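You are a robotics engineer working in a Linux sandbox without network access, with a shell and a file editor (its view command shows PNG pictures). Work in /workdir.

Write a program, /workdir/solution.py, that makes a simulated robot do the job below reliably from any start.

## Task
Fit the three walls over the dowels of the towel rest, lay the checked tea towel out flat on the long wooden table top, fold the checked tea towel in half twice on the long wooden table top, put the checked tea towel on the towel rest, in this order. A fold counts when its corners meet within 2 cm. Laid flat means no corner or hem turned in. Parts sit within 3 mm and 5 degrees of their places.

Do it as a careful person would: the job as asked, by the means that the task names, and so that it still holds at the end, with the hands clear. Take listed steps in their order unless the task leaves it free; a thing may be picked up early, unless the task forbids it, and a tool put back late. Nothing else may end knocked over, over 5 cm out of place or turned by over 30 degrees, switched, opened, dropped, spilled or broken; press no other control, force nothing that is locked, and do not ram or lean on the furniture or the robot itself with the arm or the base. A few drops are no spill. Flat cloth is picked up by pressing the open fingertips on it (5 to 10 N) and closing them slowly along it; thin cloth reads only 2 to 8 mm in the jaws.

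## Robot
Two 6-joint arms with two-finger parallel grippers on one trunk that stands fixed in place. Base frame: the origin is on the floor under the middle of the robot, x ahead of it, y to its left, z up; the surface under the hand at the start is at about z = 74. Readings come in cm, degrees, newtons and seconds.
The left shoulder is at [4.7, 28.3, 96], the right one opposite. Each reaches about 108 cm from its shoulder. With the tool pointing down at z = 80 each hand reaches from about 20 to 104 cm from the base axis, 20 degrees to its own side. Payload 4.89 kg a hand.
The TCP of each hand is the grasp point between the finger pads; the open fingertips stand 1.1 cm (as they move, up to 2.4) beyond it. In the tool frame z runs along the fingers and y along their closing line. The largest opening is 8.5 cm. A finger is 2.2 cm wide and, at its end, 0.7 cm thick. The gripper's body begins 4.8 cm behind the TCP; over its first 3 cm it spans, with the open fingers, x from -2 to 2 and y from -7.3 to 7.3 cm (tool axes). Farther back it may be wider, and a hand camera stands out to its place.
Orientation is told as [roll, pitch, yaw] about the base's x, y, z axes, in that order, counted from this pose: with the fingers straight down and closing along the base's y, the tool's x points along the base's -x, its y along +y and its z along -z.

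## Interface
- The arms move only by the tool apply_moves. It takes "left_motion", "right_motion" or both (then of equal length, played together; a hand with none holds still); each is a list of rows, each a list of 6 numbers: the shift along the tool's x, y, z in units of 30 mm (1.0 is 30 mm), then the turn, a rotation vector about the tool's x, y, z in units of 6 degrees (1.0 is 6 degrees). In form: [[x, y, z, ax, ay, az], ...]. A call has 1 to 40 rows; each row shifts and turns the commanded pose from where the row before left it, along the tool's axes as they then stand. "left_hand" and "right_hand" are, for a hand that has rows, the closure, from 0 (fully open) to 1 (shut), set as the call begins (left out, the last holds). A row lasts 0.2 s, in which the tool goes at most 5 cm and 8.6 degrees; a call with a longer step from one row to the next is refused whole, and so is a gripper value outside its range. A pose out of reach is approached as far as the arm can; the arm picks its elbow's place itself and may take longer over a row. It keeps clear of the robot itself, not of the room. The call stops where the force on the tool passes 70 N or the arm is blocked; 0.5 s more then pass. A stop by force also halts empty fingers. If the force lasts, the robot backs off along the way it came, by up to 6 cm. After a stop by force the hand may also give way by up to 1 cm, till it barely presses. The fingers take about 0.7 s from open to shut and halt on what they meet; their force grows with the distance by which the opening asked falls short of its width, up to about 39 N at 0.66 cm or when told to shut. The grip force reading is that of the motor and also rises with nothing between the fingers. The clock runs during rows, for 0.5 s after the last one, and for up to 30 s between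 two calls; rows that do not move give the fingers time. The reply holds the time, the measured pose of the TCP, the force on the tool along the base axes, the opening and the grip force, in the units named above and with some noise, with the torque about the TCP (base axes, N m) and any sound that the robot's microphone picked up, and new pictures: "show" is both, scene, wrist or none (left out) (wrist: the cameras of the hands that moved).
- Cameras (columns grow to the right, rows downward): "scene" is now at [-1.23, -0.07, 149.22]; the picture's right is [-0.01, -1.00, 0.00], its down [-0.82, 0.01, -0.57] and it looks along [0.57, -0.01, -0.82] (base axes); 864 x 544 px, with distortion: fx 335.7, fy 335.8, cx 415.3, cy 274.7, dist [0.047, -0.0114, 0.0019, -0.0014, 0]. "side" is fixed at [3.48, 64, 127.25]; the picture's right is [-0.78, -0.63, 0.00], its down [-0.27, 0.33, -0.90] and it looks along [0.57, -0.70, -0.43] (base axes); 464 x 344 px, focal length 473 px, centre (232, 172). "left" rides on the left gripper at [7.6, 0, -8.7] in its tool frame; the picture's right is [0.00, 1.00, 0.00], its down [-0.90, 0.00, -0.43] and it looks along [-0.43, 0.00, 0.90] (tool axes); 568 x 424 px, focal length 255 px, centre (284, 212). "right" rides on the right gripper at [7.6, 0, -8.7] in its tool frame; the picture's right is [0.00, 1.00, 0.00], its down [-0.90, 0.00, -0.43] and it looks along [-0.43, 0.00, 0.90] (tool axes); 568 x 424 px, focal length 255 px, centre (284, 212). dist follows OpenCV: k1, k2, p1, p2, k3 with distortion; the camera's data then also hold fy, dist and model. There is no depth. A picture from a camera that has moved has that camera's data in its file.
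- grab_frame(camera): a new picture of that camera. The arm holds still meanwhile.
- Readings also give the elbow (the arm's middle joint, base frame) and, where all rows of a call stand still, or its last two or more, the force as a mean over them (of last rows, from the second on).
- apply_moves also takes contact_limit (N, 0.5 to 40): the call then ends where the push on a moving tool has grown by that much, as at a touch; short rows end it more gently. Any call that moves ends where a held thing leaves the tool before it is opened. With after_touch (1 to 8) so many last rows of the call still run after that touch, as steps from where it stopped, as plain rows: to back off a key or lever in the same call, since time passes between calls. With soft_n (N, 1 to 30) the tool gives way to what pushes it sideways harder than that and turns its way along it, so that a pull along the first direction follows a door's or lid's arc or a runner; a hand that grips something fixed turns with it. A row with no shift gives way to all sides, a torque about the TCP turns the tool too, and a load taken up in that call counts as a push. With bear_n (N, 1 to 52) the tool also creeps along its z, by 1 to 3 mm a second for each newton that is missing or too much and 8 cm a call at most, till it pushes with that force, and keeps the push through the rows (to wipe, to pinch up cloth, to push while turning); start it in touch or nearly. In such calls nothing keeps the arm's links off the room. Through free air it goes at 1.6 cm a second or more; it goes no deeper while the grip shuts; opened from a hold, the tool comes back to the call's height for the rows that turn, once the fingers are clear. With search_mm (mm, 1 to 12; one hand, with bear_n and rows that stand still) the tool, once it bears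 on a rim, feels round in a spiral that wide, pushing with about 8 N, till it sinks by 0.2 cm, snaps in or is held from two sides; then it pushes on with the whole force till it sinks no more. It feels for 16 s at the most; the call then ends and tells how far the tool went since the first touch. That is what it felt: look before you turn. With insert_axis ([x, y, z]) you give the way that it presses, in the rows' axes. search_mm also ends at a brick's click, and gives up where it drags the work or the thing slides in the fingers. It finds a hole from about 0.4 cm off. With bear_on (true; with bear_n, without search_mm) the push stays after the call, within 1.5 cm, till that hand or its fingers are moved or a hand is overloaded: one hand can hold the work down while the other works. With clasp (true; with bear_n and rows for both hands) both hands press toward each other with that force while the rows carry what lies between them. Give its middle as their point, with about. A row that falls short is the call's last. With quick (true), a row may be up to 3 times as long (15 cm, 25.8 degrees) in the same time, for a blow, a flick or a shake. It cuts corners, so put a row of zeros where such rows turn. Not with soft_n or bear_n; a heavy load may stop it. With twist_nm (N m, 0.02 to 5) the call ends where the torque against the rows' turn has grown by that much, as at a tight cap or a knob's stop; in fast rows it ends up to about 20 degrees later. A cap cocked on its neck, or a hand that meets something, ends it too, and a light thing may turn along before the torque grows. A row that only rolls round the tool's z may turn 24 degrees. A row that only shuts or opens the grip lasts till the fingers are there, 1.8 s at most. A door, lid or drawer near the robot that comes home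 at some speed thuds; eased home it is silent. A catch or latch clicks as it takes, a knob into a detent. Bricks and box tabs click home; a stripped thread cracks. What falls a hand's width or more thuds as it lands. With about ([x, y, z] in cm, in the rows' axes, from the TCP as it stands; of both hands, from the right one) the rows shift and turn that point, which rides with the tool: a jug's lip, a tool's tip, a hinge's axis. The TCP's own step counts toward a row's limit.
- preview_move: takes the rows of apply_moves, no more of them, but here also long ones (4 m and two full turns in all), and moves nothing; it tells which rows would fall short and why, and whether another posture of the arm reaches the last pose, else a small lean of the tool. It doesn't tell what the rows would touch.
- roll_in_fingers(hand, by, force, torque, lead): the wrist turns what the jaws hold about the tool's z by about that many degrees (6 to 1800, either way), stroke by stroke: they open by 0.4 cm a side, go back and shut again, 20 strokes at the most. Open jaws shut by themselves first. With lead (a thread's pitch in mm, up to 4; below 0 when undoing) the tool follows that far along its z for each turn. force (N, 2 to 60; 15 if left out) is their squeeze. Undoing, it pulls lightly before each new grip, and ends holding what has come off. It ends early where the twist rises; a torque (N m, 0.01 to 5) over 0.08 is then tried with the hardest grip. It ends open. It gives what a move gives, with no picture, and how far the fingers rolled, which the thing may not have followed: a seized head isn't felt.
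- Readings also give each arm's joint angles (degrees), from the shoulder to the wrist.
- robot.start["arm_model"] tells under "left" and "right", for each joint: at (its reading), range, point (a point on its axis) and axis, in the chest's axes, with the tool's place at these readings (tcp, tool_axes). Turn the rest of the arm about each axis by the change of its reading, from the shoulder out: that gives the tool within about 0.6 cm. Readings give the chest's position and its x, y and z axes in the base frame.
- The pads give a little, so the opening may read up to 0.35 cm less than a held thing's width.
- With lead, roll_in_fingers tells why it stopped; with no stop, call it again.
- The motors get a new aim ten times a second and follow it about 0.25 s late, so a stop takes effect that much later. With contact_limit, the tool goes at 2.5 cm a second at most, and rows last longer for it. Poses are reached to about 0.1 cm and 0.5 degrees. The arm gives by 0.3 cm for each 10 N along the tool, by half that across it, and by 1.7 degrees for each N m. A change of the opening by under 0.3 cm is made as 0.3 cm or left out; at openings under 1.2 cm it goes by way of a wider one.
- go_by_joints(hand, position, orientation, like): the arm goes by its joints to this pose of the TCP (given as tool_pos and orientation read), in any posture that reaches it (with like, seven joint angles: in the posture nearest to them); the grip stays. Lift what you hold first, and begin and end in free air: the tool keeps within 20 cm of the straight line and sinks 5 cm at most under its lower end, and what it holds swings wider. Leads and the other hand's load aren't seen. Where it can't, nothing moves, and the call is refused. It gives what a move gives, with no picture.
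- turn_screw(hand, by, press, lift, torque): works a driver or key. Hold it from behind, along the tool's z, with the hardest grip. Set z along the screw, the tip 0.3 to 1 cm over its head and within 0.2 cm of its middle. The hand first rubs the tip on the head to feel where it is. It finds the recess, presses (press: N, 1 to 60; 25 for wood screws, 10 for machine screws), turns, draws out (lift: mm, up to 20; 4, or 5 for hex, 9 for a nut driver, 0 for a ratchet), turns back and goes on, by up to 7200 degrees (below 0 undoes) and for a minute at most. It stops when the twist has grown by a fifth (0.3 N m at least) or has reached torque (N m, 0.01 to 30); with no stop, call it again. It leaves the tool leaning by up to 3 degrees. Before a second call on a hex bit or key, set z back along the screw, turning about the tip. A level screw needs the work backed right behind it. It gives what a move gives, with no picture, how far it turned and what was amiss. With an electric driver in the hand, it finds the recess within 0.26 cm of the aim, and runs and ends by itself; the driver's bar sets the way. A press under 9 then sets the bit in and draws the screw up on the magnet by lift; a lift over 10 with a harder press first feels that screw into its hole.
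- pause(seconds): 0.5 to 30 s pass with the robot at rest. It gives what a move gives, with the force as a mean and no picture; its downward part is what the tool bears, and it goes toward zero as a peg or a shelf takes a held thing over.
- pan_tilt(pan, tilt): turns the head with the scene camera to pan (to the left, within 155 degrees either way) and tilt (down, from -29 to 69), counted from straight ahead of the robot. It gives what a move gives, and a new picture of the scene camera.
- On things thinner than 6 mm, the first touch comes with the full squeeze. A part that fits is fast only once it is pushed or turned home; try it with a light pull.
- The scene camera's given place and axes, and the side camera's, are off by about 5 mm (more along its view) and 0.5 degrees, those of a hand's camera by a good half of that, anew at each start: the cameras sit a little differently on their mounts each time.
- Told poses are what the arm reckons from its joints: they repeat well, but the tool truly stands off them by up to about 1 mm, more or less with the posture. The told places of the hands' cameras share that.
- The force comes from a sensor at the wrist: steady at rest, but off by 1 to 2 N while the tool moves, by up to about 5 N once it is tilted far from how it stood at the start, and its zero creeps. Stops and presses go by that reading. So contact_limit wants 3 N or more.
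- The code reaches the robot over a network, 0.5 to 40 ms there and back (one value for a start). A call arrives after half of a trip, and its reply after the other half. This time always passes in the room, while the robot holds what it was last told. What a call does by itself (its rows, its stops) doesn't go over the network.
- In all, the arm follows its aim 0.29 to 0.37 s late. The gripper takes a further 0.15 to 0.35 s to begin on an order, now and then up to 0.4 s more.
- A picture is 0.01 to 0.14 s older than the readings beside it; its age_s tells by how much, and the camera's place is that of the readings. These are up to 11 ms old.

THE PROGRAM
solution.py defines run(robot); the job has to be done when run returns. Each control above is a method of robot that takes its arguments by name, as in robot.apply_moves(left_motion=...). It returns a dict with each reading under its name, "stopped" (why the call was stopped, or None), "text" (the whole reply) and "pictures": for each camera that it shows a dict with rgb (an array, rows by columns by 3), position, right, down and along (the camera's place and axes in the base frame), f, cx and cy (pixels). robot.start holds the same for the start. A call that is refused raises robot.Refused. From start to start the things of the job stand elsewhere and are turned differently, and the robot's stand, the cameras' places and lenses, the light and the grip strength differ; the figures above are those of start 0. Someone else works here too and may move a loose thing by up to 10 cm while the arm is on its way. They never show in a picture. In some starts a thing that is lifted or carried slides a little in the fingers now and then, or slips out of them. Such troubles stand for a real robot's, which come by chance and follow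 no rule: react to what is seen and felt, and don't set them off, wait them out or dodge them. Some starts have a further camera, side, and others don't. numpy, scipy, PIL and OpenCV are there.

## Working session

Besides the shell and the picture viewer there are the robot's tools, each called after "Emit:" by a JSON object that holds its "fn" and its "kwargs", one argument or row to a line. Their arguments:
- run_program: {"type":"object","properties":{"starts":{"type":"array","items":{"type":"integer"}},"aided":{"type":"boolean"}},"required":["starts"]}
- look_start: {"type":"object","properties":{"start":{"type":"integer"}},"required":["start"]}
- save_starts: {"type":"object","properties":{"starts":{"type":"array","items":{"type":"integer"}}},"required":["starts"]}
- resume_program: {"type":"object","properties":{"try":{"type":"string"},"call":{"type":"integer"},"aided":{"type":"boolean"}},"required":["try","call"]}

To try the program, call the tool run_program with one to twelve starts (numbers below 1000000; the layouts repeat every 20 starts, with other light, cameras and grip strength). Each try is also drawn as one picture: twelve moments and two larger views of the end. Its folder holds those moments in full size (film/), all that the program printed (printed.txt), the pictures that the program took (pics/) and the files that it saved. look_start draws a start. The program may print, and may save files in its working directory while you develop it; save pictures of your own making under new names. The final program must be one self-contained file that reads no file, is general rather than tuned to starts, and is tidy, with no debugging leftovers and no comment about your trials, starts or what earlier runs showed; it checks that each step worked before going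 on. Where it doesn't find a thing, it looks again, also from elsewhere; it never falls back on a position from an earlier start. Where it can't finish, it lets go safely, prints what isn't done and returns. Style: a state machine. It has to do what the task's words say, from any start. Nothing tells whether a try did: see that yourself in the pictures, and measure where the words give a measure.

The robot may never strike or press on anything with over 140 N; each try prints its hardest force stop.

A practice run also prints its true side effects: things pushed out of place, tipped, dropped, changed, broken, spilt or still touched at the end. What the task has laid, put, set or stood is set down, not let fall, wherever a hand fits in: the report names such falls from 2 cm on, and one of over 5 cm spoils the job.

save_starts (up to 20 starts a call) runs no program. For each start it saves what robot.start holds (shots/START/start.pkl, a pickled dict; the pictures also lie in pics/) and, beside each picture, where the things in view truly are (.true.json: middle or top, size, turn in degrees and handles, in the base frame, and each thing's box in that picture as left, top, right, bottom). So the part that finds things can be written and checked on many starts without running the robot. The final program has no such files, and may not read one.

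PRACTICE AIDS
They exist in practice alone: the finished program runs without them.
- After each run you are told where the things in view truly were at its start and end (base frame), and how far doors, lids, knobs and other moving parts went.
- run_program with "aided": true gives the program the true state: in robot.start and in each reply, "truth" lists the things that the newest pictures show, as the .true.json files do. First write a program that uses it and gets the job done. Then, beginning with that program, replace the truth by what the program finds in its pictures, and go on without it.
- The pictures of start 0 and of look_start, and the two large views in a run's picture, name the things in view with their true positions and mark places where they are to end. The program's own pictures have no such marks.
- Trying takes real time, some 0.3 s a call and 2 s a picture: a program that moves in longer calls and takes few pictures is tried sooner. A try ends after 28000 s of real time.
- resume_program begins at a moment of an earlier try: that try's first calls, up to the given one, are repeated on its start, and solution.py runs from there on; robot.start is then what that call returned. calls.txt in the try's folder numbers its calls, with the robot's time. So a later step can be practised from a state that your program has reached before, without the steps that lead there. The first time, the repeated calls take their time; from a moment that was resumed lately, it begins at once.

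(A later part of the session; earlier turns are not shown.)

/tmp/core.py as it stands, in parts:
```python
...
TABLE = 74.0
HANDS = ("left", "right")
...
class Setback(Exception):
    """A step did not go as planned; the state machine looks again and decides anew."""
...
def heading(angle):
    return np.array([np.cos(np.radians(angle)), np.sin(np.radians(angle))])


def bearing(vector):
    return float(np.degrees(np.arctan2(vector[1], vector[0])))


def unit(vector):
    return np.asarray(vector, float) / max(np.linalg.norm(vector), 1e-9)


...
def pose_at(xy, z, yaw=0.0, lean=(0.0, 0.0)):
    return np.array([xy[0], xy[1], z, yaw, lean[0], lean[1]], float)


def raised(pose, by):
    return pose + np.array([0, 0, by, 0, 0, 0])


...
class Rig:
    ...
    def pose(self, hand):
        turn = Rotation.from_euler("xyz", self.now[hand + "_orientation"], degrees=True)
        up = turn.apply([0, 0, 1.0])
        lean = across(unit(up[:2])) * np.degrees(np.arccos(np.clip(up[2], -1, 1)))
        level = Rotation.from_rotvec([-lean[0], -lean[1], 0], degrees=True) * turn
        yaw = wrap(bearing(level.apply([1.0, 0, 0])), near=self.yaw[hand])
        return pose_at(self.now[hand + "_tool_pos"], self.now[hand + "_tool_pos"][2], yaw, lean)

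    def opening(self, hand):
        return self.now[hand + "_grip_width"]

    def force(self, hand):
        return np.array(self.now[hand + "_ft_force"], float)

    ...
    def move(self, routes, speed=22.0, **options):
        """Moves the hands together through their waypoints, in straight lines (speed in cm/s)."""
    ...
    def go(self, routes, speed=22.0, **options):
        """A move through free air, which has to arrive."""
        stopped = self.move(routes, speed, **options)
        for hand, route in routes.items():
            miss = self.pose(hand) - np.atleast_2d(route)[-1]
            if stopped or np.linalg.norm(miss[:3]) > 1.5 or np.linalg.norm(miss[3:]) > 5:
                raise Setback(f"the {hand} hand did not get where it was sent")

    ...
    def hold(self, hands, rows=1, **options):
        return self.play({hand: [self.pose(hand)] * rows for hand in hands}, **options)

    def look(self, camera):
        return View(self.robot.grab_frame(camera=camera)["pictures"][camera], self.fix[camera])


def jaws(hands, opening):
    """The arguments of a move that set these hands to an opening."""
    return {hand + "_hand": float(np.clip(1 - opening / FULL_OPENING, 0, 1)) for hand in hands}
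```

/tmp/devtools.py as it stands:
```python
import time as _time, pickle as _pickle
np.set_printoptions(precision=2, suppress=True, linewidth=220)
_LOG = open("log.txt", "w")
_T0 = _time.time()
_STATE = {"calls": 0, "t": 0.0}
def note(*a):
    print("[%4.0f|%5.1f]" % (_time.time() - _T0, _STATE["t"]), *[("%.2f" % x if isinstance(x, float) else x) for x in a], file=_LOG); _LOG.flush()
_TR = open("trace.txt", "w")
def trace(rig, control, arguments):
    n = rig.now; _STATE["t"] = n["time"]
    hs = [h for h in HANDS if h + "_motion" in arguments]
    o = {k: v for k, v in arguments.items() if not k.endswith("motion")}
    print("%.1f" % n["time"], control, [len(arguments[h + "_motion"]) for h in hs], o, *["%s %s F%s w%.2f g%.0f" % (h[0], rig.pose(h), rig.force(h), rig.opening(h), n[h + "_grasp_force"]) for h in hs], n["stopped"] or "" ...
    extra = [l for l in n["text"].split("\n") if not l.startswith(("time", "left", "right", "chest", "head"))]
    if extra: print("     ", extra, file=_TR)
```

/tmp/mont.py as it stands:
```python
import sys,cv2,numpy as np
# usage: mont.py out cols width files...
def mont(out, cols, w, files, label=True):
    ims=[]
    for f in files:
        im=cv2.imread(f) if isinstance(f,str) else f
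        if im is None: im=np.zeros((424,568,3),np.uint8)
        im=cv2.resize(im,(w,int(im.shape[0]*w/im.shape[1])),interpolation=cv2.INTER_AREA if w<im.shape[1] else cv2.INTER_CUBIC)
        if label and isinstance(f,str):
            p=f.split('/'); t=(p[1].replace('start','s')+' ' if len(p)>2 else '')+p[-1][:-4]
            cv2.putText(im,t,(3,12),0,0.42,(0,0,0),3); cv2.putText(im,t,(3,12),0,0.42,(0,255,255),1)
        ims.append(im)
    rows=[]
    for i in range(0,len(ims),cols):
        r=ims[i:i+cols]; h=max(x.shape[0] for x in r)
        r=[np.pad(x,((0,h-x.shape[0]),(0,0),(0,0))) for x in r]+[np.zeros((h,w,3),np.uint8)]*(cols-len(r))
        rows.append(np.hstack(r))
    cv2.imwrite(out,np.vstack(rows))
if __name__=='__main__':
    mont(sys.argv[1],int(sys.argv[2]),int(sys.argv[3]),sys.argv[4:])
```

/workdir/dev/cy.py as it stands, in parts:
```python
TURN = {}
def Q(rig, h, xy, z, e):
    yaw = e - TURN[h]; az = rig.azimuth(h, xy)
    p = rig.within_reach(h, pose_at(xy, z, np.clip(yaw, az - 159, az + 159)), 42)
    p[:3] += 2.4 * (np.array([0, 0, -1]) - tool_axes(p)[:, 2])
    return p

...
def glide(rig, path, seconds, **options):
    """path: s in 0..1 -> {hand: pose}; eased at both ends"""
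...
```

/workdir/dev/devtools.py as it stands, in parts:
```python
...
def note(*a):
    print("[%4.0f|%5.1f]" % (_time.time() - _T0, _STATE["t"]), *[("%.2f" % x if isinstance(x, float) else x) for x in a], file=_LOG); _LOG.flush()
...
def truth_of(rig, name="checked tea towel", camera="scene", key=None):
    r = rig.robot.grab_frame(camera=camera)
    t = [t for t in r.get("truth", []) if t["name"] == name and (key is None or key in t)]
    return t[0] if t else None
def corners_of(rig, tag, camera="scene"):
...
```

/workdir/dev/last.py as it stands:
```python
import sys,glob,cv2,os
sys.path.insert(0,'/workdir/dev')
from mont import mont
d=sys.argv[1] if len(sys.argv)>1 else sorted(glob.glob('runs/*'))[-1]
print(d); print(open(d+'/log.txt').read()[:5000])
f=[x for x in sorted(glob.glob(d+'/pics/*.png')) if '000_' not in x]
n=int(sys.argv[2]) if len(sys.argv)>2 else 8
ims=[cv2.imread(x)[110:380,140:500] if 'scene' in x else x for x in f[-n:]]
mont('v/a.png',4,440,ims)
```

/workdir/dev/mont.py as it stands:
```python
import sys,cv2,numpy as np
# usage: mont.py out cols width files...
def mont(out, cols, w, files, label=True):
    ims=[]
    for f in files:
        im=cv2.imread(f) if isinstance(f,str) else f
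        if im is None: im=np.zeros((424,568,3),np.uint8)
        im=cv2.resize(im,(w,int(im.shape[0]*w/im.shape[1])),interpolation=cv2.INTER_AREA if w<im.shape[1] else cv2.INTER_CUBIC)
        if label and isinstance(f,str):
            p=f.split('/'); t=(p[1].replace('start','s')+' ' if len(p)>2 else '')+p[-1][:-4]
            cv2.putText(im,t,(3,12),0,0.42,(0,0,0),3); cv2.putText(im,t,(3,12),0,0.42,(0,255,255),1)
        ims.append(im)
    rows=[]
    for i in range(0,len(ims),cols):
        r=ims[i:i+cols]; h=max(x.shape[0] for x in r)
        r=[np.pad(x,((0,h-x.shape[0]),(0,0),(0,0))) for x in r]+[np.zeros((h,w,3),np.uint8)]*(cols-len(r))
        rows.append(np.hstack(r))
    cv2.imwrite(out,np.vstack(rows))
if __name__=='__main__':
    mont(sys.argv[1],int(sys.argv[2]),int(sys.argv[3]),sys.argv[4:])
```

View /workdir/v/a.png

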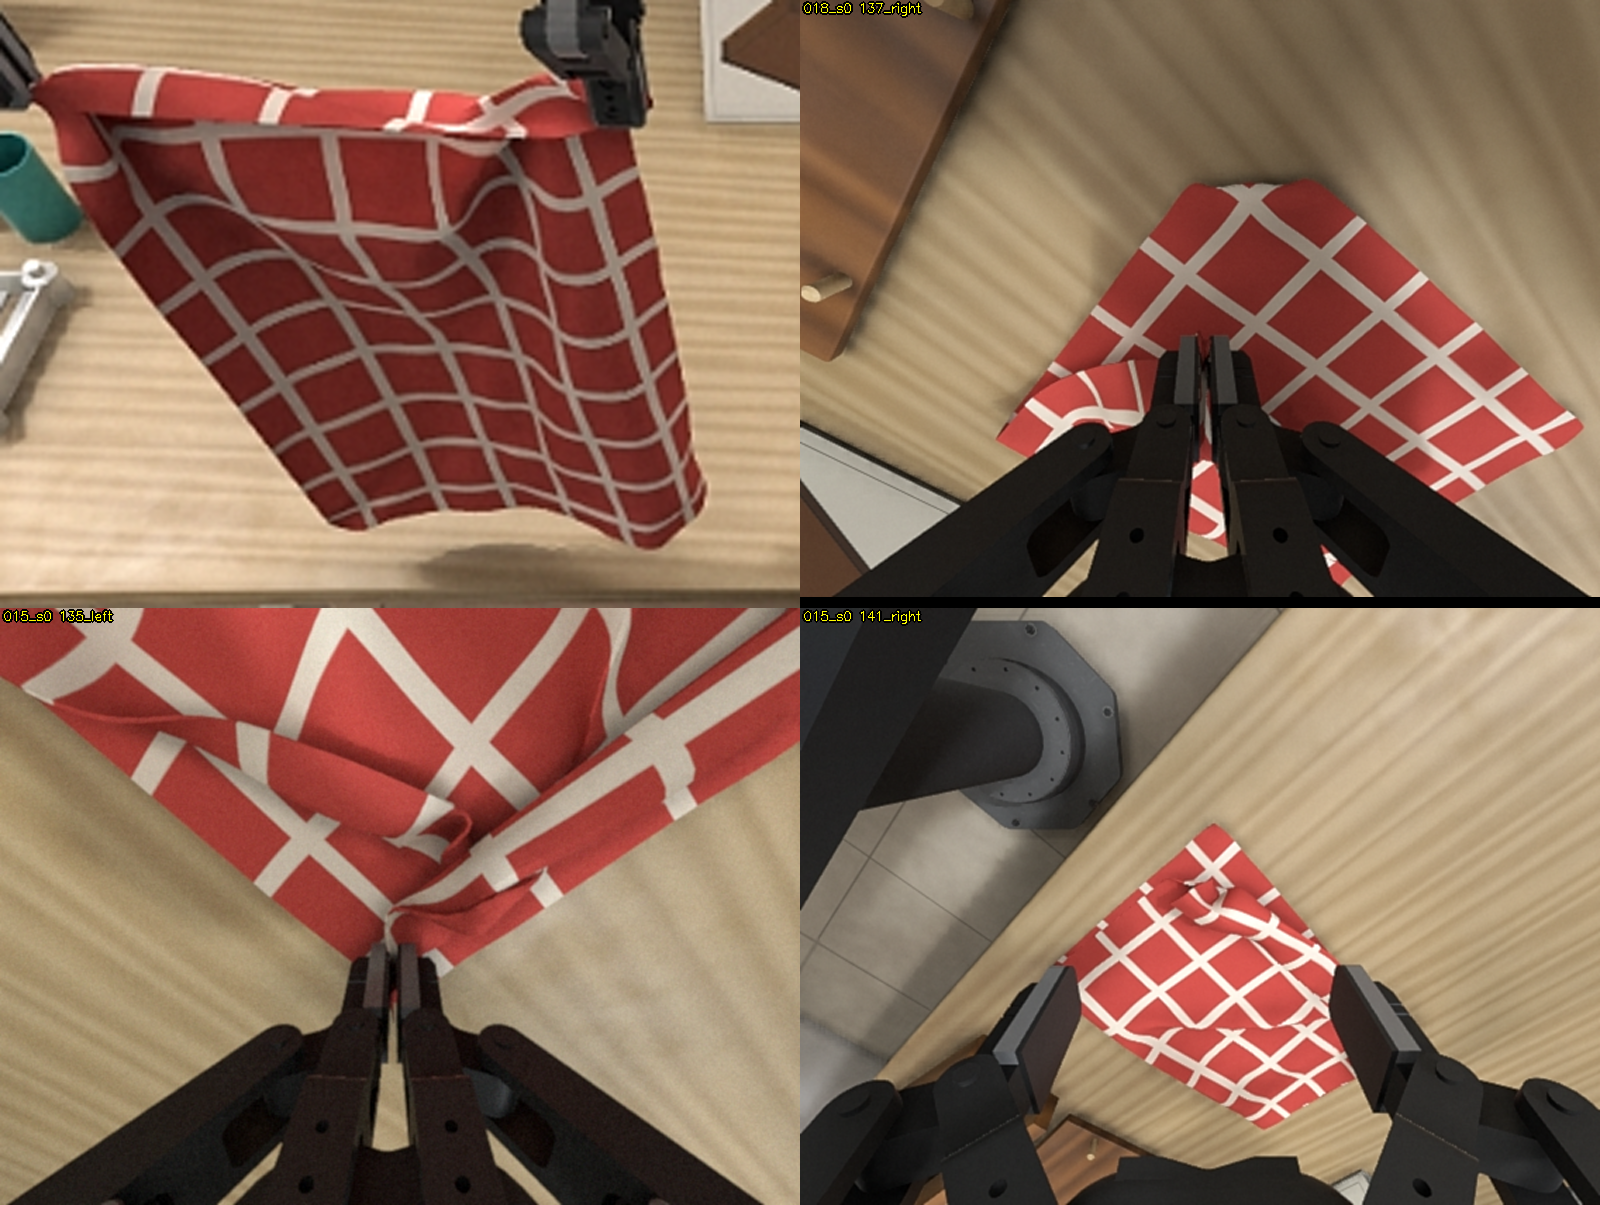

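```bash
cd /workdir; cat > dev/c8.py <<'E'
def trial(rig, spots, tag, press=7, steps=2, lift=3.5):
    """spots: hand -> (point, yaw, opening)"""
    hs = list(spots)
    over = {h: pose_at(p, TABLE + 6, yaw) for h, (p, yaw, w) in spots.items()}
    W = lambda f: {h + "_hand": 1 - f * spots[h][2] / 8.5 for h in hs}
    rig.go({h: [over[h], raised(over[h], -3.2)] for h in hs}, speed=[22, 12], **W(1))
    for _ in range(4):
        todo = [h for h in hs if rig.force(h)[2] < 0.6 * press]
        if not todo: break
        rig.hold(todo, 3, bear_n=press)
    t0 = rig.now["time"]
    for f in np.linspace(1, 0, steps + 1)[1:]:
        rig.hold(hs, 1, bear_n=press, **W(f))
    t1 = rig.now["time"]
    rig.move({h: raised(rig.pose(h), lift) for h in hs}, speed=8, **W(0))
    note(tag, "dt", t1 - t0, [(h, rig.opening(h), rig.now[h + "_grasp_force"]) for h in hs])
    for h in hs: rig.look(h)
    rig.go({h: raised(rig.pose(h), 0.3 - lift) for h in hs}, speed=8)
    rig.hold(hs, 2, bear_n=4, **W(1.2))
    rig.go({h: raised(rig.pose(h), 5) for h in hs}, speed=15)

def main(rig, robot):
    K = corners_of(rig, "start")
    rig.go({"left": pose_at((60, 46), 90, -90), "right": pose_at((60, 10), 90, 90)})
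    plan = [((1.0, 3), (1.5, 3)), ((1.0, 4), (2.0, 4)), ((0.5, 3), (1.5, 4)), ((1.0, 2.2), (2.0, 3)), ((0.3, 4), (1.5, 2.2)), ((1.0, 5), (0.6, 2.2))]
    for n, (a, b) in enumerate(plan):
        i, j = ((1, 0), (2, 3))[n // 3]
        v = unit(K[j, :2] - K[i, :2]); inward = unit(K[3 - i, :2] - K[i, :2]); s = 1.4 + 5.5 * (n % 3)
        trial(rig, {"left": (K[i, :2] + s * v + a[0] * inward, 90, a[1]), "right": (K[j, :2] - s * v + b[0] * inward, -90, b[1])}, (a, b))
        K = corners_of(rig, "  ")
E
cat dev/core.py dev/devtools.py dev/cy.py dev/c8.py > solution.py
python3 - <<'E'
s=open('/workdir/solution.py').read()
s=s.replace('pose_at((60, 46), 90, -90), "right": pose_at((60, 10), 90, 90)','pose_at((60, 46), 90, 90), "right": pose_at((60, 10), 90, -90)')
open('/workdir/solution.py','w').write(s)
E
cat > dev/wr.py <<'E'
import sys,glob,cv2
sys.path.insert(0,'/workdir/dev')
from mont import mont
d=sorted(glob.glob('runs/*'))[-1] if len(sys.argv)<2 else sys.argv[1]
print(d); print(open(d+'/log.txt').read()[:4000])
f=[x for x in sorted(glob.glob(d+'/pics/*.png')) if '000_' not in x and 'scene' not in x]
mont('v/a.png',4,400,[cv2.imread(x)[60:320,110:460] for x in f[-16:]])
E
```

```text
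(no output)
```

Emit:
{"fn": "resume_program", "kwargs": {
  "try": "011_start0",
  "call": 84,
  "aided": true
}}

```text
start 0: the program ran to its end; ended at 264 s after 71 calls; force stops 1, the hardest at 70 N; side effects: none; picture: runs/019_start0/film.png
truly, at the start (base frame, cm): towel rest middle [59.5, -20.5, 75.5], turned -85.0 degrees; long wall middle [42.9, -20.7, 75.8], turned -92.0 degrees; short wall middle [38.6, -25.6, 75.8], turned -88.0 degrees; short wall middle [32.8, -13.7, 75.8], turned -99.0 degrees; checked tea towel middle [58.2, 27.0, 76.5], its own corners [[62.2, 36.5, 76.3], [50.5, 26.9, 75.8], [50.6, 21.5, 77.7], [67.2, 25.4, 74.1]], 21% lying open; long wooden table top top [64.0, 10.0, 74.0], turned 90.0 degrees; towel rest top [58.6, -20.6, 75.2], turned -85.0 degrees; sponge box middle [64.0, -55.5, 75.8], turned -90.0 degrees; descaler box middle [54.5, -48.0, 75.4], turned 0.0 degrees; scourer box middle [51.5, -56.5, 75.9], turned 0.0 degrees; towel rest leaflet middle [86.9, -10.6, 87.3], turned -89.0 degrees; glove box middle [41.0, -48.0, 75.3], turned 0.0 degrees; dish soap box middle [39.0, -56.5, 75.5], turned 0.0 degrees; brown carton left top flap middle [57.0, -73.0, 74.9], turned to 0.0 degrees (shut 90.0, open 0.0)
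truly, at the end (base frame, cm): towel rest middle [59.5, -20.5, 75.5], turned -85.0 degrees; long wall middle [42.9, -20.7, 75.8], turned -92.0 degrees; short wall middle [38.6, -25.6, 75.8], turned -88.0 degrees; short wall middle [32.8, -13.7, 75.8], turned -99.0 degrees; checked tea towel middle [48.1, 27.4, 74.2], its own corners [[63.3, 6.0, 74.6], [61.7, 49.4, 74.1], [32.0, 47.2, 74.4], [33.9, 6.4, 74.3]], 95% lying open; long wooden table top top [64.0, 10.0, 74.0], turned 90.0 degrees; towel rest top [58.6, -20.6, 75.2], turned -85.0 degrees; glass tier middle [49.0, 74.8, 76.1], turned -90.0 degrees; cutlery cup middle [63.5, 67.5, 78.3], turned -90.0 degrees
truly, parts that move: brown carton left top flap turns from 90 (shut) to 0 (open) degrees: 0 at the start, 0 to 0 on the way, 0 at the end
```

```bash
cd /workdir; python3 dev/wr.py
```

```text
runs/019_start0
[   3|  0.0] start [[63.0, 5.8, 74.2], [63.7, 50.3, 74.3], [35.1, 50.1, 75.5], [34.4, 6.9, 74.7]] 0.97 75.50
[  51|179.1] ((1.0, 3), (1.5, 3)) dt 7.20 [('left', 0.0, 31.6), ('right', 0.0, 31.7)]
[  67|183.1]    [[63.0, 5.5, 74.1], [63.8, 49.5, 74.3], [35.2, 50.5, 74.9], [34.8, 6.2, 74.4]] 0.98 75.40
[ 111|194.6] ((1.0, 4), (2.0, 4)) dt 7.40 [('left', 0.24, 15.9), ('right', 0.24, 11.4)]
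[ 131|198.9]    [[63.3, 5.7, 74.7], [64.7, 48.6, 74.1], [37.5, 50.7, 74.8], [35.8, 6.4, 74.3]] 0.92 76.00
[ 177|210.5] ((0.5, 3), (1.5, 4)) dt 7.50 [('left', 0.0, 31.5), ('right', 0.24, 13.1)]
[ 197|214.6]    [[68.5, 8.6, 74.1], [68.2, 48.3, 74.1], [38.6, 49.5, 74.7], [39.1, 5.2, 74.3]] 0.92 76.20
[ 244|228.2] ((1.0, 2.2), (2.0, 3)) dt 7.30 [('left', 0.0, 0.1), ('right', 0.0, 0.0)]
[ 259|232.0]    [[66.3, 4.7, 74.5], [67.4, 48.3, 74.1], [37.7, 49.0, 74.4], [37.2, 5.0, 74.2]] 0.99 74.90
[ 299|243.9] ((0.3, 4), (1.5, 2.2)) dt 7.90 [('left', 0.0, 31.9), ('right', 0.04, 0.0)]
[ 313|247.0]    [[65.3, 4.9, 74.7], [65.4, 48.8, 74.1], [35.8, 48.8, 74.4], [36.0, 4.9, 74.3]] 1.00 74.70
[ 358|259.6] ((1.0, 5), (0.6, 2.2)) dt 7.20 [('left', 0.24, 25.8), ('right', 0.0, 0.0)]
[ 376|263.7]    [[63.3, 6.0, 74.6], [61.7, 49.4, 74.1], [32.0, 47.2, 74.4], [33.9, 6.4, 74.3]] 0.95 75.70
```

View /workdir/v/a.png

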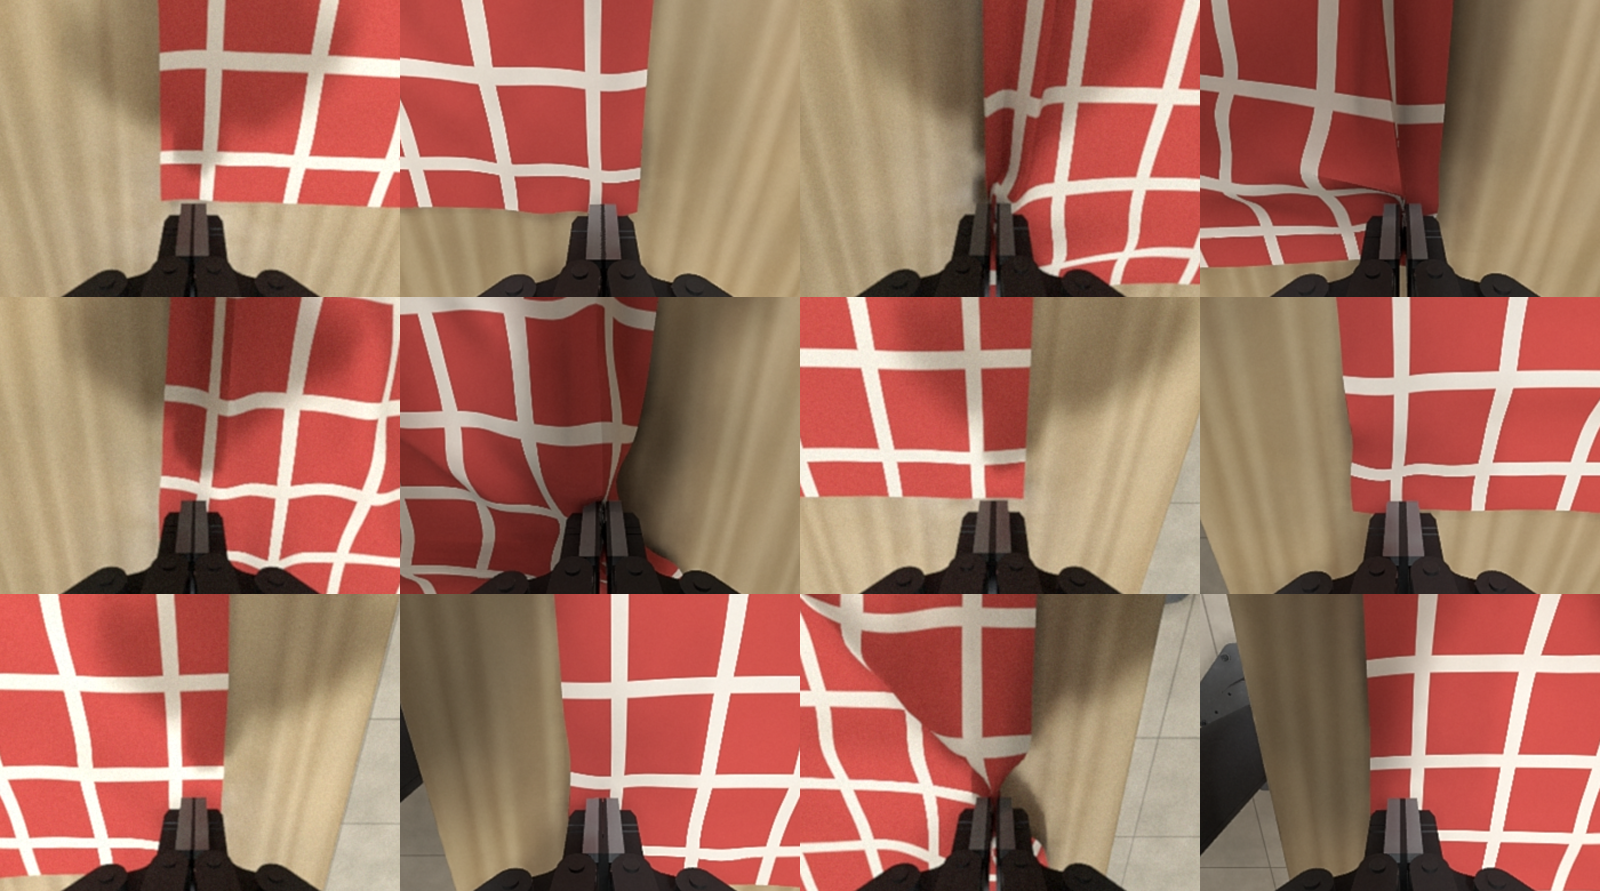

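```bash
cd /workdir; grep -n -B2 -A3 -i "force on\|70" runs/019_start0/trace.txt | cut -c1-250 | grep -v "^--" | head -20
cat > dev/c9.py <<'E'
def ridge(rig, spots, opening=4.4, press=7, steps=2):
    """spots: hand -> (point, yaw)"""
    hs = list(spots)
    for h in hs: TURN[h] = 0
    over = {h: Q(rig, h, p, TABLE + 10, yaw) for h, (p, yaw) in spots.items()}
    routes = {}
    for h in hs:
        here = rig.pose(h); lvl = max(here[2], over[h][2])
        routes[h] = [raised(here, lvl - here[2]), raised(over[h], lvl - over[h][2]), over[h], raised(over[h], -6.6)]
    rig.go(routes, speed=[22, 22, 22, 12], **jaws(hs, opening))
    for _ in range(4):
        todo = [h for h in hs if rig.force(h)[2] < 0.6 * press]
        if not todo: break
        rig.hold(todo, 4, bear_n=press)
    zs = [float(rig.pose(h)[2]) for h in hs]
    for w in np.linspace(opening, 0, steps + 1)[1:]:
        rig.hold(hs, 1, bear_n=press, **jaws(hs, w))
    rig.move({h: raised(rig.pose(h), 2) for h in hs}, speed=8, **jaws(hs, 0))
    note("ridge", hs, zs, [(rig.opening(h), rig.now[h + "_grasp_force"], rig.force(h)) for h in hs])
    return [h for h in hs if rig.opening(h) < 0.12]

def shift(rig, keys, seconds, base):
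    keys = np.array(keys, float)
    t = np.r_[0, np.cumsum(np.linalg.norm(np.diff(keys, axis=0), axis=1) + 1e-3)]; t /= t[-1]
    def path(s):
        d = [np.interp(s, t, k) for k in keys.T]
        return {h: Q(rig, h, base[h][:2] + d[:2], TABLE + 2.4 + d[2], base[h][3]) for h in HANDS}
    glide(rig, path, seconds)

def halve(rig, ends, yaws, half, lay, back, tag):
    v = unit(ends["left"] - ends["right"])
    spots = {"left": (ends["left"] - 0.9 * v, yaws["left"]), "right": (ends["right"] + 0.9 * v, yaws["right"])}
    if ridge(rig, spots): raise Setback("miss")
    base = {h: rig.pose(h) for h in HANDS}
    for h in HANDS: rig.look(h)
    hang = half - 2.5
    K = lambda s, z: [*(s * lay), z]
    shift(rig, [K(0, 2), K(0, 0.6 * hang), K(-back, hang + 2)], 2 + half / 10, base)
    rig.hold(HANDS, 3)
    corners_of(rig, "hanging")
    for h in HANDS: rig.look(h)
    s1 = -back + 12
    shift(rig, [K(-back, hang + 2), K(s1, hang - 3), K(s1 + hang - 3, 2), K(s1 + hang, 0.6)], 3 + half / 10, base)
    corners_of(rig, "laid")
    rig.hold(HANDS, **jaws(HANDS, 3))
    rig.go({h: [rig.pose(h) + np.r_[1.5 * lay, 2.5, 0, 0, 0], rig.pose(h) + np.r_[1.5 * lay, 14, 0, 0, 0]] for h in HANDS}, speed=12)
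    rig.hold(HANDS, **jaws(HANDS, 8.5))
    for h in HANDS: rig.look(h)
    rig.go({"left": pose_at((45, 55), 105, 0), "right": pose_at((45, -20), 105, 0)})
    K = corners_of(rig, tag)
    note("   gaps", [round(float(np.linalg.norm(K[i] - K[j])), 1) for i, j in ((0, 1), (3, 2), (0, 3), (1, 2), (0, 2), (1, 3))])
    return K

def main(rig, robot):
    K = corners_of(rig, "start")[:, :2]
    near, far = sorted([(K[0] + K[1]) / 2, (K[2] + K[3]) / 2], key=lambda p: p[0])
    yaw = bearing(far - near)
    K = halve(rig, {"left": far, "right": near}, {"left": yaw, "right": yaw}, 22.5, heading(yaw + 90), 26, "fold1")
E
cat dev/core.py dev/devtools.py dev/cy.py dev/c9.py > solution.py
```

```text
1-166.6 apply_moves [17, 17] {} l [60.01 46.01 89.91 90.   -0.    0.  ] F[0.2 0.5 0.5] w4.99 g0 r [ 59.92   9.94  89.69 -89.9   -0.3   -0.  ] F[ 0.8  0.3 -0.1] w4.95 g0  
2:168.2 apply_moves [5, 5] {'left_hand': 0.6470588235294117, 'right_hand': 0.6470588235294117} l [62.67 48.94 76.91 90.   -0.1   0.  ] F[0.3 0.  1. ] w2.99 g0 r [ 61.47   7.19  76.9  -89.9   -0.3   -0.  ] F[ 0.2  1.1 -0.2] w2.97 g0  
3-169.5 apply_moves [3, 3] {'bear_n': 7} l [62.61 48.94 76.53 90.   -0.    0.  ] F[0.3 0.5 0.7] w2.99 g0 r [ 61.52   7.2   76.49 -89.8   -0.2   -0.  ] F[-1.5 -1.9 11.1] w2.99 g2  
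4:170.8 apply_moves [3] {'bear_n': 7} l [62.64 48.93 76.46 90.    0.    0.1 ] F[0.  0.  7.1] w3.04 g2  
5:172.3 apply_moves [1, 1] {'bear_n': 7, 'left_hand': np.float64(0.8235294117647058), 'right_hand': np.float64(0.8235294117647058)} l [62.66 48.95 76.55 90.1  -0.    0.2 ] F[-0.5 -0.4  7.6] w1.36 g2 r [ 61.51   7.27  76.59 -89.8    0.2    0.  ] F[0.4
6-178.0 apply_moves [1, 1] {'bear_n': 7, 'left_hand': np.float64(1.0), 'right_hand': np.float64(1.0)} l [62.67 48.93 76.51 90.    0.    0.1 ] F[-1.3  0.1  7.1] w0.00 g32 r [ 61.52   7.25  76.57 -89.9   -0.1   -0.2 ] F[-0.8  2.2  7.7] w0.15 g1  
7-179.1 apply_moves [3, 3] {'left_hand': 1.0, 'right_hand': 1.0} l [62.65 48.9  79.52 90.1  -0.    0.1 ] F[0.3 0.1 0. ] w0.00 g32 r [ 61.44   7.12  79.42 -89.9   -0.2   -0.  ] F[ 0.8  0.2 -0.9] w0.00 g32 stopped in row 3 (left hand): the held thing l
8-      ['stopped in row 3 (left hand): the held thing left the tool; the commanded pose is now the measured one']
9-180.4 apply_moves [3, 3] {} l [62.63 48.92 76.51 90.1  -0.    0.  ] F[-0.9 -0.4  4.7] w0.00 g32 r [ 61.49   7.14  76.54 -89.9   -0.2   -0.1 ] F[ 0.2 -0.2  4.7] w0.00 g31  
10:182.1 apply_moves [2, 2] {'bear_n': 4, 'left_hand': 0.5764705882352942, 'right_hand': 0.5764705882352942} l [62.61 48.93 76.42 90.1  -0.    0.1 ] F[0.8 0.1 3.8] w3.61 g1 r [ 61.49   7.13  76.44 -89.9   -0.1   -0.  ] F[ 0.7 -0.1  4.2] w3.61 g1  
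11-183.1 apply_moves [2, 2] {} l [62.61 48.92 81.25 90.1  -0.    0.  ] F[ 0.6  0.1 -0.7] w3.61 g0 r [ 61.4    7.12  81.25 -89.9   -0.2   -0.1 ] F[-0.6  1.  -0.6] w3.61 g0  
12:184.7 apply_moves [4, 4] {'left_hand': 0.5294117647058824, 'right_hand': 0.5294117647058824} l [62.7  42.61 76.81 90.1  -0.    0.1 ] F[0.5 0.4 0.1] w4.00 g0 r [ 61.16  12.51  76.78 -89.9   -0.     0.  ] F[0.  1.  0.4] w4.00 g0  
13-185.9 apply_moves [3, 3] {'bear_n': 7} l [62.7  42.6  76.33 90.1  -0.    0.1 ] F[-0.4  0.4  6.5] w4.00 g1 r [ 61.19  12.53  76.37 -89.9    0.1   -0.2 ] F[-1.5 -1.6  7.6] w4.05 g1  
14:187.6 apply_moves [1, 1] {'bear_n': 7, 'left_hand': np.float64(0.7647058823529411), 'right_hand': np.float64(0.7647058823529411)} l [62.72 42.61 76.5  90.    0.1   0.4 ] F[-1.6  0.2  7.1] w1.85 g2 r [ 61.24  12.52  76.57 -89.9    0.    -0.2 ] F[0.
15-193.3 apply_moves [1, 1] {'bear_n': 7, 'left_hand': np.float64(1.0), 'right_hand': np.float64(1.0)} l [62.66 42.59 76.52 90.   -0.    0.  ] F[ 0.1 -1.2  7. ] w0.24 g16 r [ 61.21  12.53  76.59 -89.8    0.2    0.  ] F[-0.8  2.2  7.5] w0.24 g12  
16-194.6 apply_moves [3, 3] {'left_hand': 1.0, 'right_hand': 1.0} l [62.66 42.57 79.7  90.    0.    0.1 ] F[-0.1 -1.6 -0.4] w0.24 g16 r [ 61.14  12.51  79.79 -89.9    0.2    0.1 ] F[-0.4  1.6 -0.1] w0.24 g11  
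17-195.9 apply_moves [3, 3] {} l [62.67 42.56 76.55 90.    0.    0.2 ] F[ 0.2 -1.   0.9] w0.24 g15 r [ 61.15  12.5   76.59 -89.9    0.1    0.1 ] F[1.1 1.6 1.5] w0.24 g12  
18:197.8 apply_moves [2, 2] {'bear_n': 4, 'left_hand': 0.43529411764705883, 'right_hand': 0.43529411764705883} l [62.68 42.63 76.37 90.   -0.1   0.2 ] F[ 0.4 -0.2  0.1] w4.80 g0 r [ 61.12  12.46  76.33 -89.8    0.1    0.1 ] F[-0.4  1.   0.5] w4.80 g0
19-198.9 apply_moves [2, 2] {} l [62.56 42.63 81.31 90.   -0.1   0.2 ] F[ 0.9 -0.6 -0.1] w4.80 g0 r [ 61.1   12.45  81.34 -89.8    0.2    0.1 ] F[ 0.4  0.7 -1. ] w4.80 g0  
20:200.4 apply_moves [4, 4] {'left_hand': 0.6470588235294117, 'right_hand': 0.5294117647058824} l [63.97 36.52 76.85 90.   -1.9  -0.1 ] F[ 0.5 13.1  0.4] w2.99 g0 r [ 62.4   17.94  76.76 -90.4    1.7   -0.01] F[  0.4 -12.6   0.4] w4.00 g0  
```

Emit:
{"fn": "resume_program", "kwargs": {
  "try": "011_start0",
  "call": 84,
  "aided": true
}}

```text
start 0: the program ran to its end; ended at 201 s after 23 calls; force stops 0; side effects: none; picture: runs/020_start0/film.png
truly, at the start (base frame, cm): towel rest middle [59.5, -20.5, 75.5], turned -85.0 degrees; long wall middle [42.9, -20.7, 75.8], turned -92.0 degrees; short wall middle [38.6, -25.6, 75.8], turned -88.0 degrees; short wall middle [32.8, -13.7, 75.8], turned -99.0 degrees; checked tea towel middle [58.2, 27.0, 76.5], its own corners [[62.2, 36.5, 76.3], [50.5, 26.9, 75.8], [50.6, 21.5, 77.7], [67.2, 25.4, 74.1]], 21% lying open; long wooden table top top [64.0, 10.0, 74.0], turned 90.0 degrees; towel rest top [58.6, -20.6, 75.2], turned -85.0 degrees; sponge box middle [64.0, -55.5, 75.8], turned -90.0 degrees; descaler box middle [54.5, -48.0, 75.4], turned 0.0 degrees; scourer box middle [51.5, -56.5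, 75.9], turned 0.0 degrees; towel rest leaflet middle [86.9, -10.6, 87.3], turned -89.0 degrees; glove box middle [41.0, -48.0, 75.3], turned 0.0 degrees; dish soap box middle [39.0, -56.5, 75.5], turned 0.0 degrees; brown carton left top flap middle [57.0, -73.0, 74.9], turned to 0.0 degrees (shut 90.0, open 0.0)
truly, at the end (base frame, cm): towel rest middle [59.5, -20.5, 75.5], turned -85.0 degrees; long wall middle [42.9, -20.7, 75.8], turned -92.0 degrees; short wall middle [38.6, -25.6, 75.8], turned -88.0 degrees; short wall middle [32.8, -13.7, 75.8], turned -99.0 degrees; checked tea towel middle [49.7, 24.5, 74.2], its own corners [[64.3, 14.0, 74.3], [64.1, 14.0, 74.1], [34.6, 14.2, 74.1], [34.7, 13.9, 74.8]], 51% lying open; long wooden table top top [64.0, 10.0, 74.0], turned 90.0 degrees; towel rest top [58.6, -20.6, 75.2], turned -85.0 degrees; cutlery cup middle [63.5, 67.5, 78.3], turned -90.0 degrees; glass tier middle [49.0, 74.8, 76.1], turned -90.0 degrees; drying peg middle [63.5, 74.4, 77.4], turned -90.0 degrees; glove box middle [41.0, -48.0, 75.3], turned 0.0 degrees; descaler box middle [54.5, -48.0, 75.4], turned 0.0 degrees; drying peg middle [63.5, 80.2, 77.4], turned -90.0 degrees
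truly, parts that move: brown carton left top flap turns from 90 (shut) to 0 (open) degrees: 0 at the start, 0 to 0 on the way, 0 at the end
```

```bash
cd /workdir; python3 dev/last.py $(ls -d runs/* | tail -1) 9
```

```text
runs/020_start0
[   3|  0.0] start [[63.0, 5.8, 74.2], [63.7, 50.3, 74.3], [35.1, 50.1, 75.5], [34.4, 6.9, 74.7]] 0.97 75.50
[  53|179.7] ridge ['left', 'right'] [76.31, 76.34] [(0.24, 14.5, array([ 0.1,  0.8, -0.4])), (0.29, 6.8, array([ 0.1,  0.7, -1. ]))]
[  83|186.1] hanging [[63.4, 0.6, 75.9], [63.0, 4.0, 75.5], [34.3, 4.3, 75.8], [34.2, 2.2, 75.6]] 0.06 97.80
[ 113|192.2] laid [[64.2, 13.8, 74.4], [64.0, 13.8, 74.1], [34.6, 14.2, 74.1], [34.7, 13.9, 74.8]] 0.50 76.40
[ 134|201.0] fold1 [[64.3, 14.0, 74.3], [64.1, 14.0, 74.1], [34.6, 14.2, 74.1], [34.7, 13.9, 74.8]] 0.51 76.00
[ 134|201.0]    gaps [0.3, 0.8, 29.6, 29.5, 29.7, 29.4]
```

View /workdir/v/a.png

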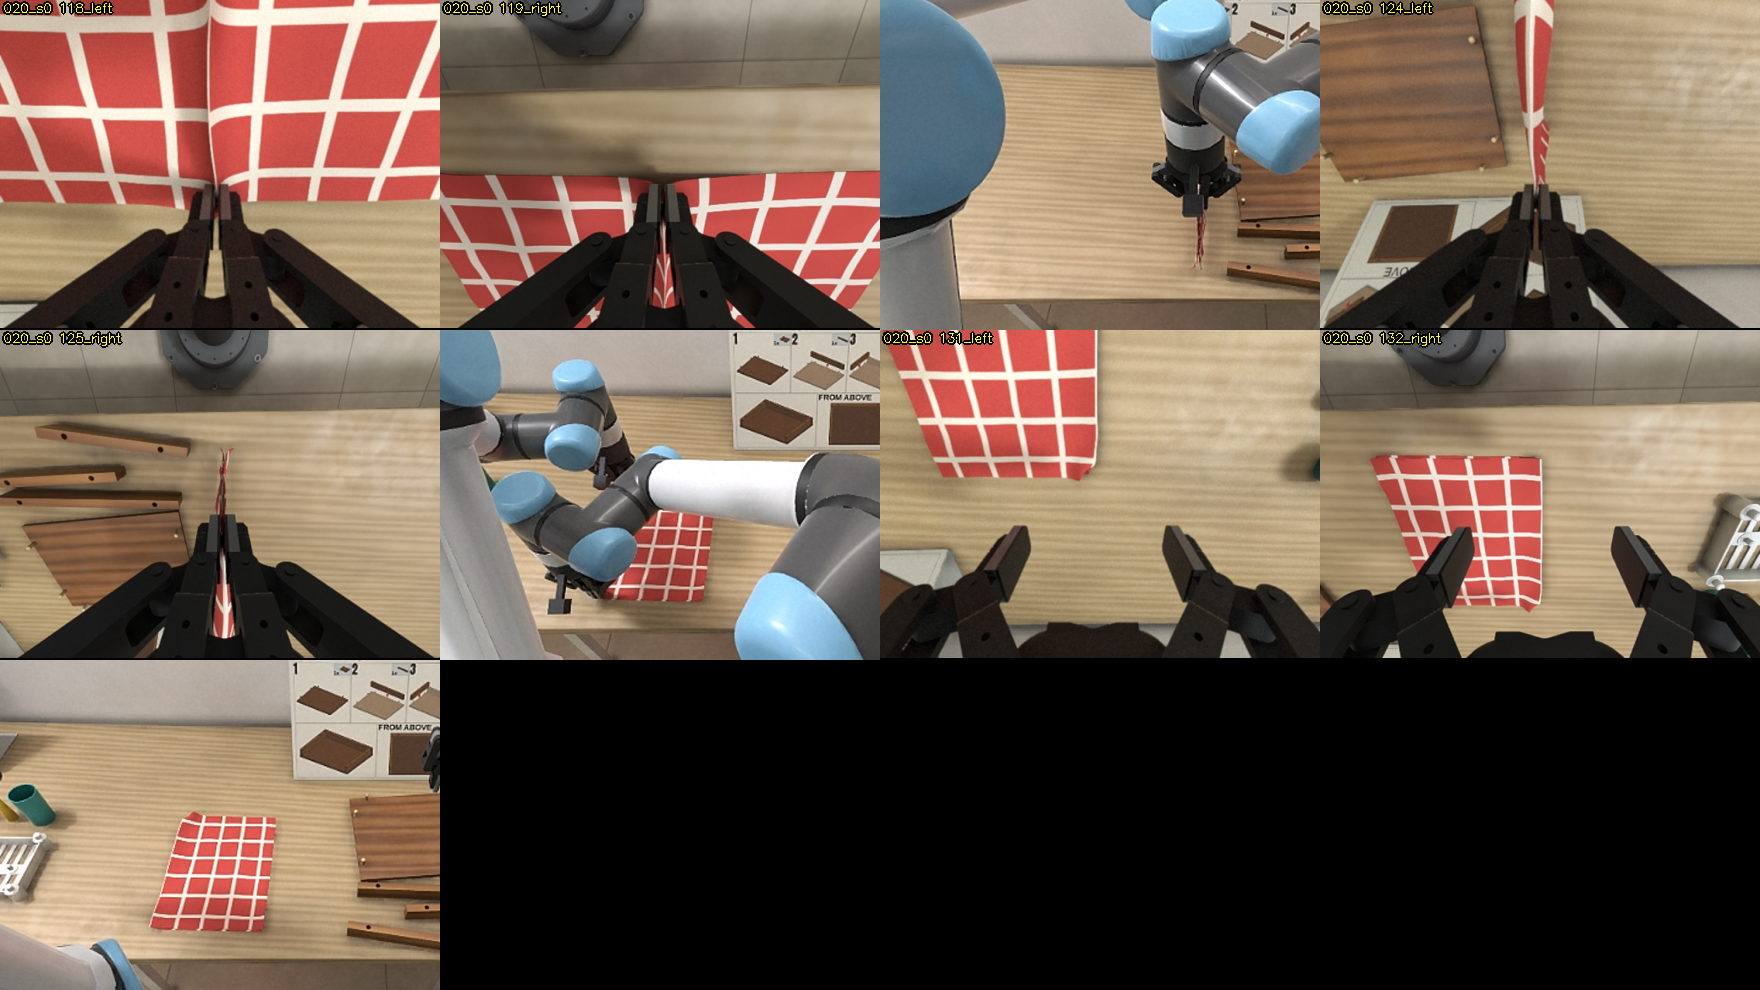

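```bash
cd /workdir
tail -2 runs/020_start0/calls.txt
cat > dev/c10.py <<'E'
def main(rig, robot):
    t = truth_of(rig); K = np.array(t["own_corners"])[:, :2]
    a, b = sorted([(K[0] + K[1]) / 2, (K[2] + K[3]) / 2], key=lambda p: p[0])
    yaw = bearing(b - a); hem = (a + b) / 2
    K = halve(rig, {"left": hem + 22.2 * heading(yaw + 90), "right": hem}, {"left": yaw - 90, "right": yaw + 90}, 15, heading(yaw), 16, "fold2")
E
cat dev/core.py dev/devtools.py dev/cy.py dev/c9.py dev/c10.py > solution.py
```

```text
106 201.0 s apply_moves
107 201.0 s grab_frame
```

Emit:
{"fn": "resume_program", "kwargs": {
  "try": "020_start0",
  "call": 107,
  "aided": true
}}

```text
start 0: the program ran to its end; ended at 239 s after 23 calls; force stops 0; side effects: none; picture: runs/021_start0/film.png
truly, at the start (base frame, cm): towel rest middle [59.5, -20.5, 75.5], turned -85.0 degrees; long wall middle [42.9, -20.7, 75.8], turned -92.0 degrees; short wall middle [38.6, -25.6, 75.8], turned -88.0 degrees; short wall middle [32.8, -13.7, 75.8], turned -99.0 degrees; checked tea towel middle [58.2, 27.0, 76.5], its own corners [[62.2, 36.5, 76.3], [50.5, 26.9, 75.8], [50.6, 21.5, 77.7], [67.2, 25.4, 74.1]], 21% lying open; long wooden table top top [64.0, 10.0, 74.0], turned 90.0 degrees; towel rest top [58.6, -20.6, 75.2], turned -85.0 degrees; sponge box middle [64.0, -55.5, 75.8], turned -90.0 degrees; descaler box middle [54.5, -48.0, 75.4], turned 0.0 degrees; scourer box middle [51.5, -56.5, 75.9], turned 0.0 degrees; towel rest leaflet middle [86.9, -10.6, 87.3], turned -89.0 degrees; glove box middle [41.0, -48.0, 75.3], turned 0.0 degrees; dish soap box middle [39.0, -56.5, 75.5], turned 0.0 degrees; brown carton left top flap middle [57.0, -73.0,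 74.9], turned to 0.0 degrees (shut 90.0, open 0.0)
truly, at the end (base frame, cm): towel rest middle [59.5, -20.5, 75.5], turned -85.0 degrees; long wall middle [42.9, -20.7, 75.8], turned -92.0 degrees; short wall middle [38.6, -25.6, 75.8], turned -88.0 degrees; short wall middle [32.8, -13.7, 75.8], turned -99.0 degrees; checked tea towel middle [50.8, 26.1, 74.5], its own corners [[45.7, 14.2, 74.1], [46.8, 22.8, 74.1], [38.8, 20.1, 74.1], [45.0, 14.3, 74.3]], 31% lying open; long wooden table top top [64.0, 10.0, 74.0], turned 90.0 degrees; towel rest top [58.6, -20.6, 75.2], turned -85.0 degrees; cutlery cup middle [63.5, 67.5, 78.3], turned -90.0 degrees; glass tier middle [49.0, 74.8, 76.1], turned -90.0 degrees; drying peg middle [63.5, 74.4, 77.4], turned -90.0 degrees; glove box middle [41.0, -48.0, 75.3], turned 0.0 degrees; descaler box middle [54.5, -48.0, 75.4], turned 0.0 degrees; drying peg middle [63.5, 80.2, 77.4], turned -90.0 degrees
truly, parts that move: brown carton left top flap turns from 90 (shut) to 0 (open) degrees: 0 at the start, 0 to 0 on the way, 0 at the end
```

```bash
cd /workdir; python3 dev/last.py $(ls -d runs/* | tail -1) 9
```

```text
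runs/021_start0
[ 238|218.5] ridge ['left', 'right'] [76.3, 76.45] [(0.33, 38.7, array([ 0.7, -0.1,  0. ])), (0.29, 9.2, array([ 0.5,  0.1, -0.5]))]
[ 288|224.2] hanging [[35.9, 14.3, 76.1], [42.4, 21.0, 74.1], [32.6, 16.9, 74.1], [32.1, 14.4, 75.8]] 0.13 90.50
[ 334|229.5] laid [[45.7, 14.2, 74.1], [46.8, 22.8, 74.1], [38.8, 20.1, 74.1], [45.0, 14.3, 74.2]] 0.29 77.20
[ 359|238.5] fold2 [[45.7, 14.2, 74.1], [46.8, 22.8, 74.1], [38.8, 20.1, 74.1], [45.0, 14.3, 74.3]] 0.31 77.30
[ 359|238.5]    gaps [8.7, 8.5, 0.7, 8.4, 9.1, 8.7]
```

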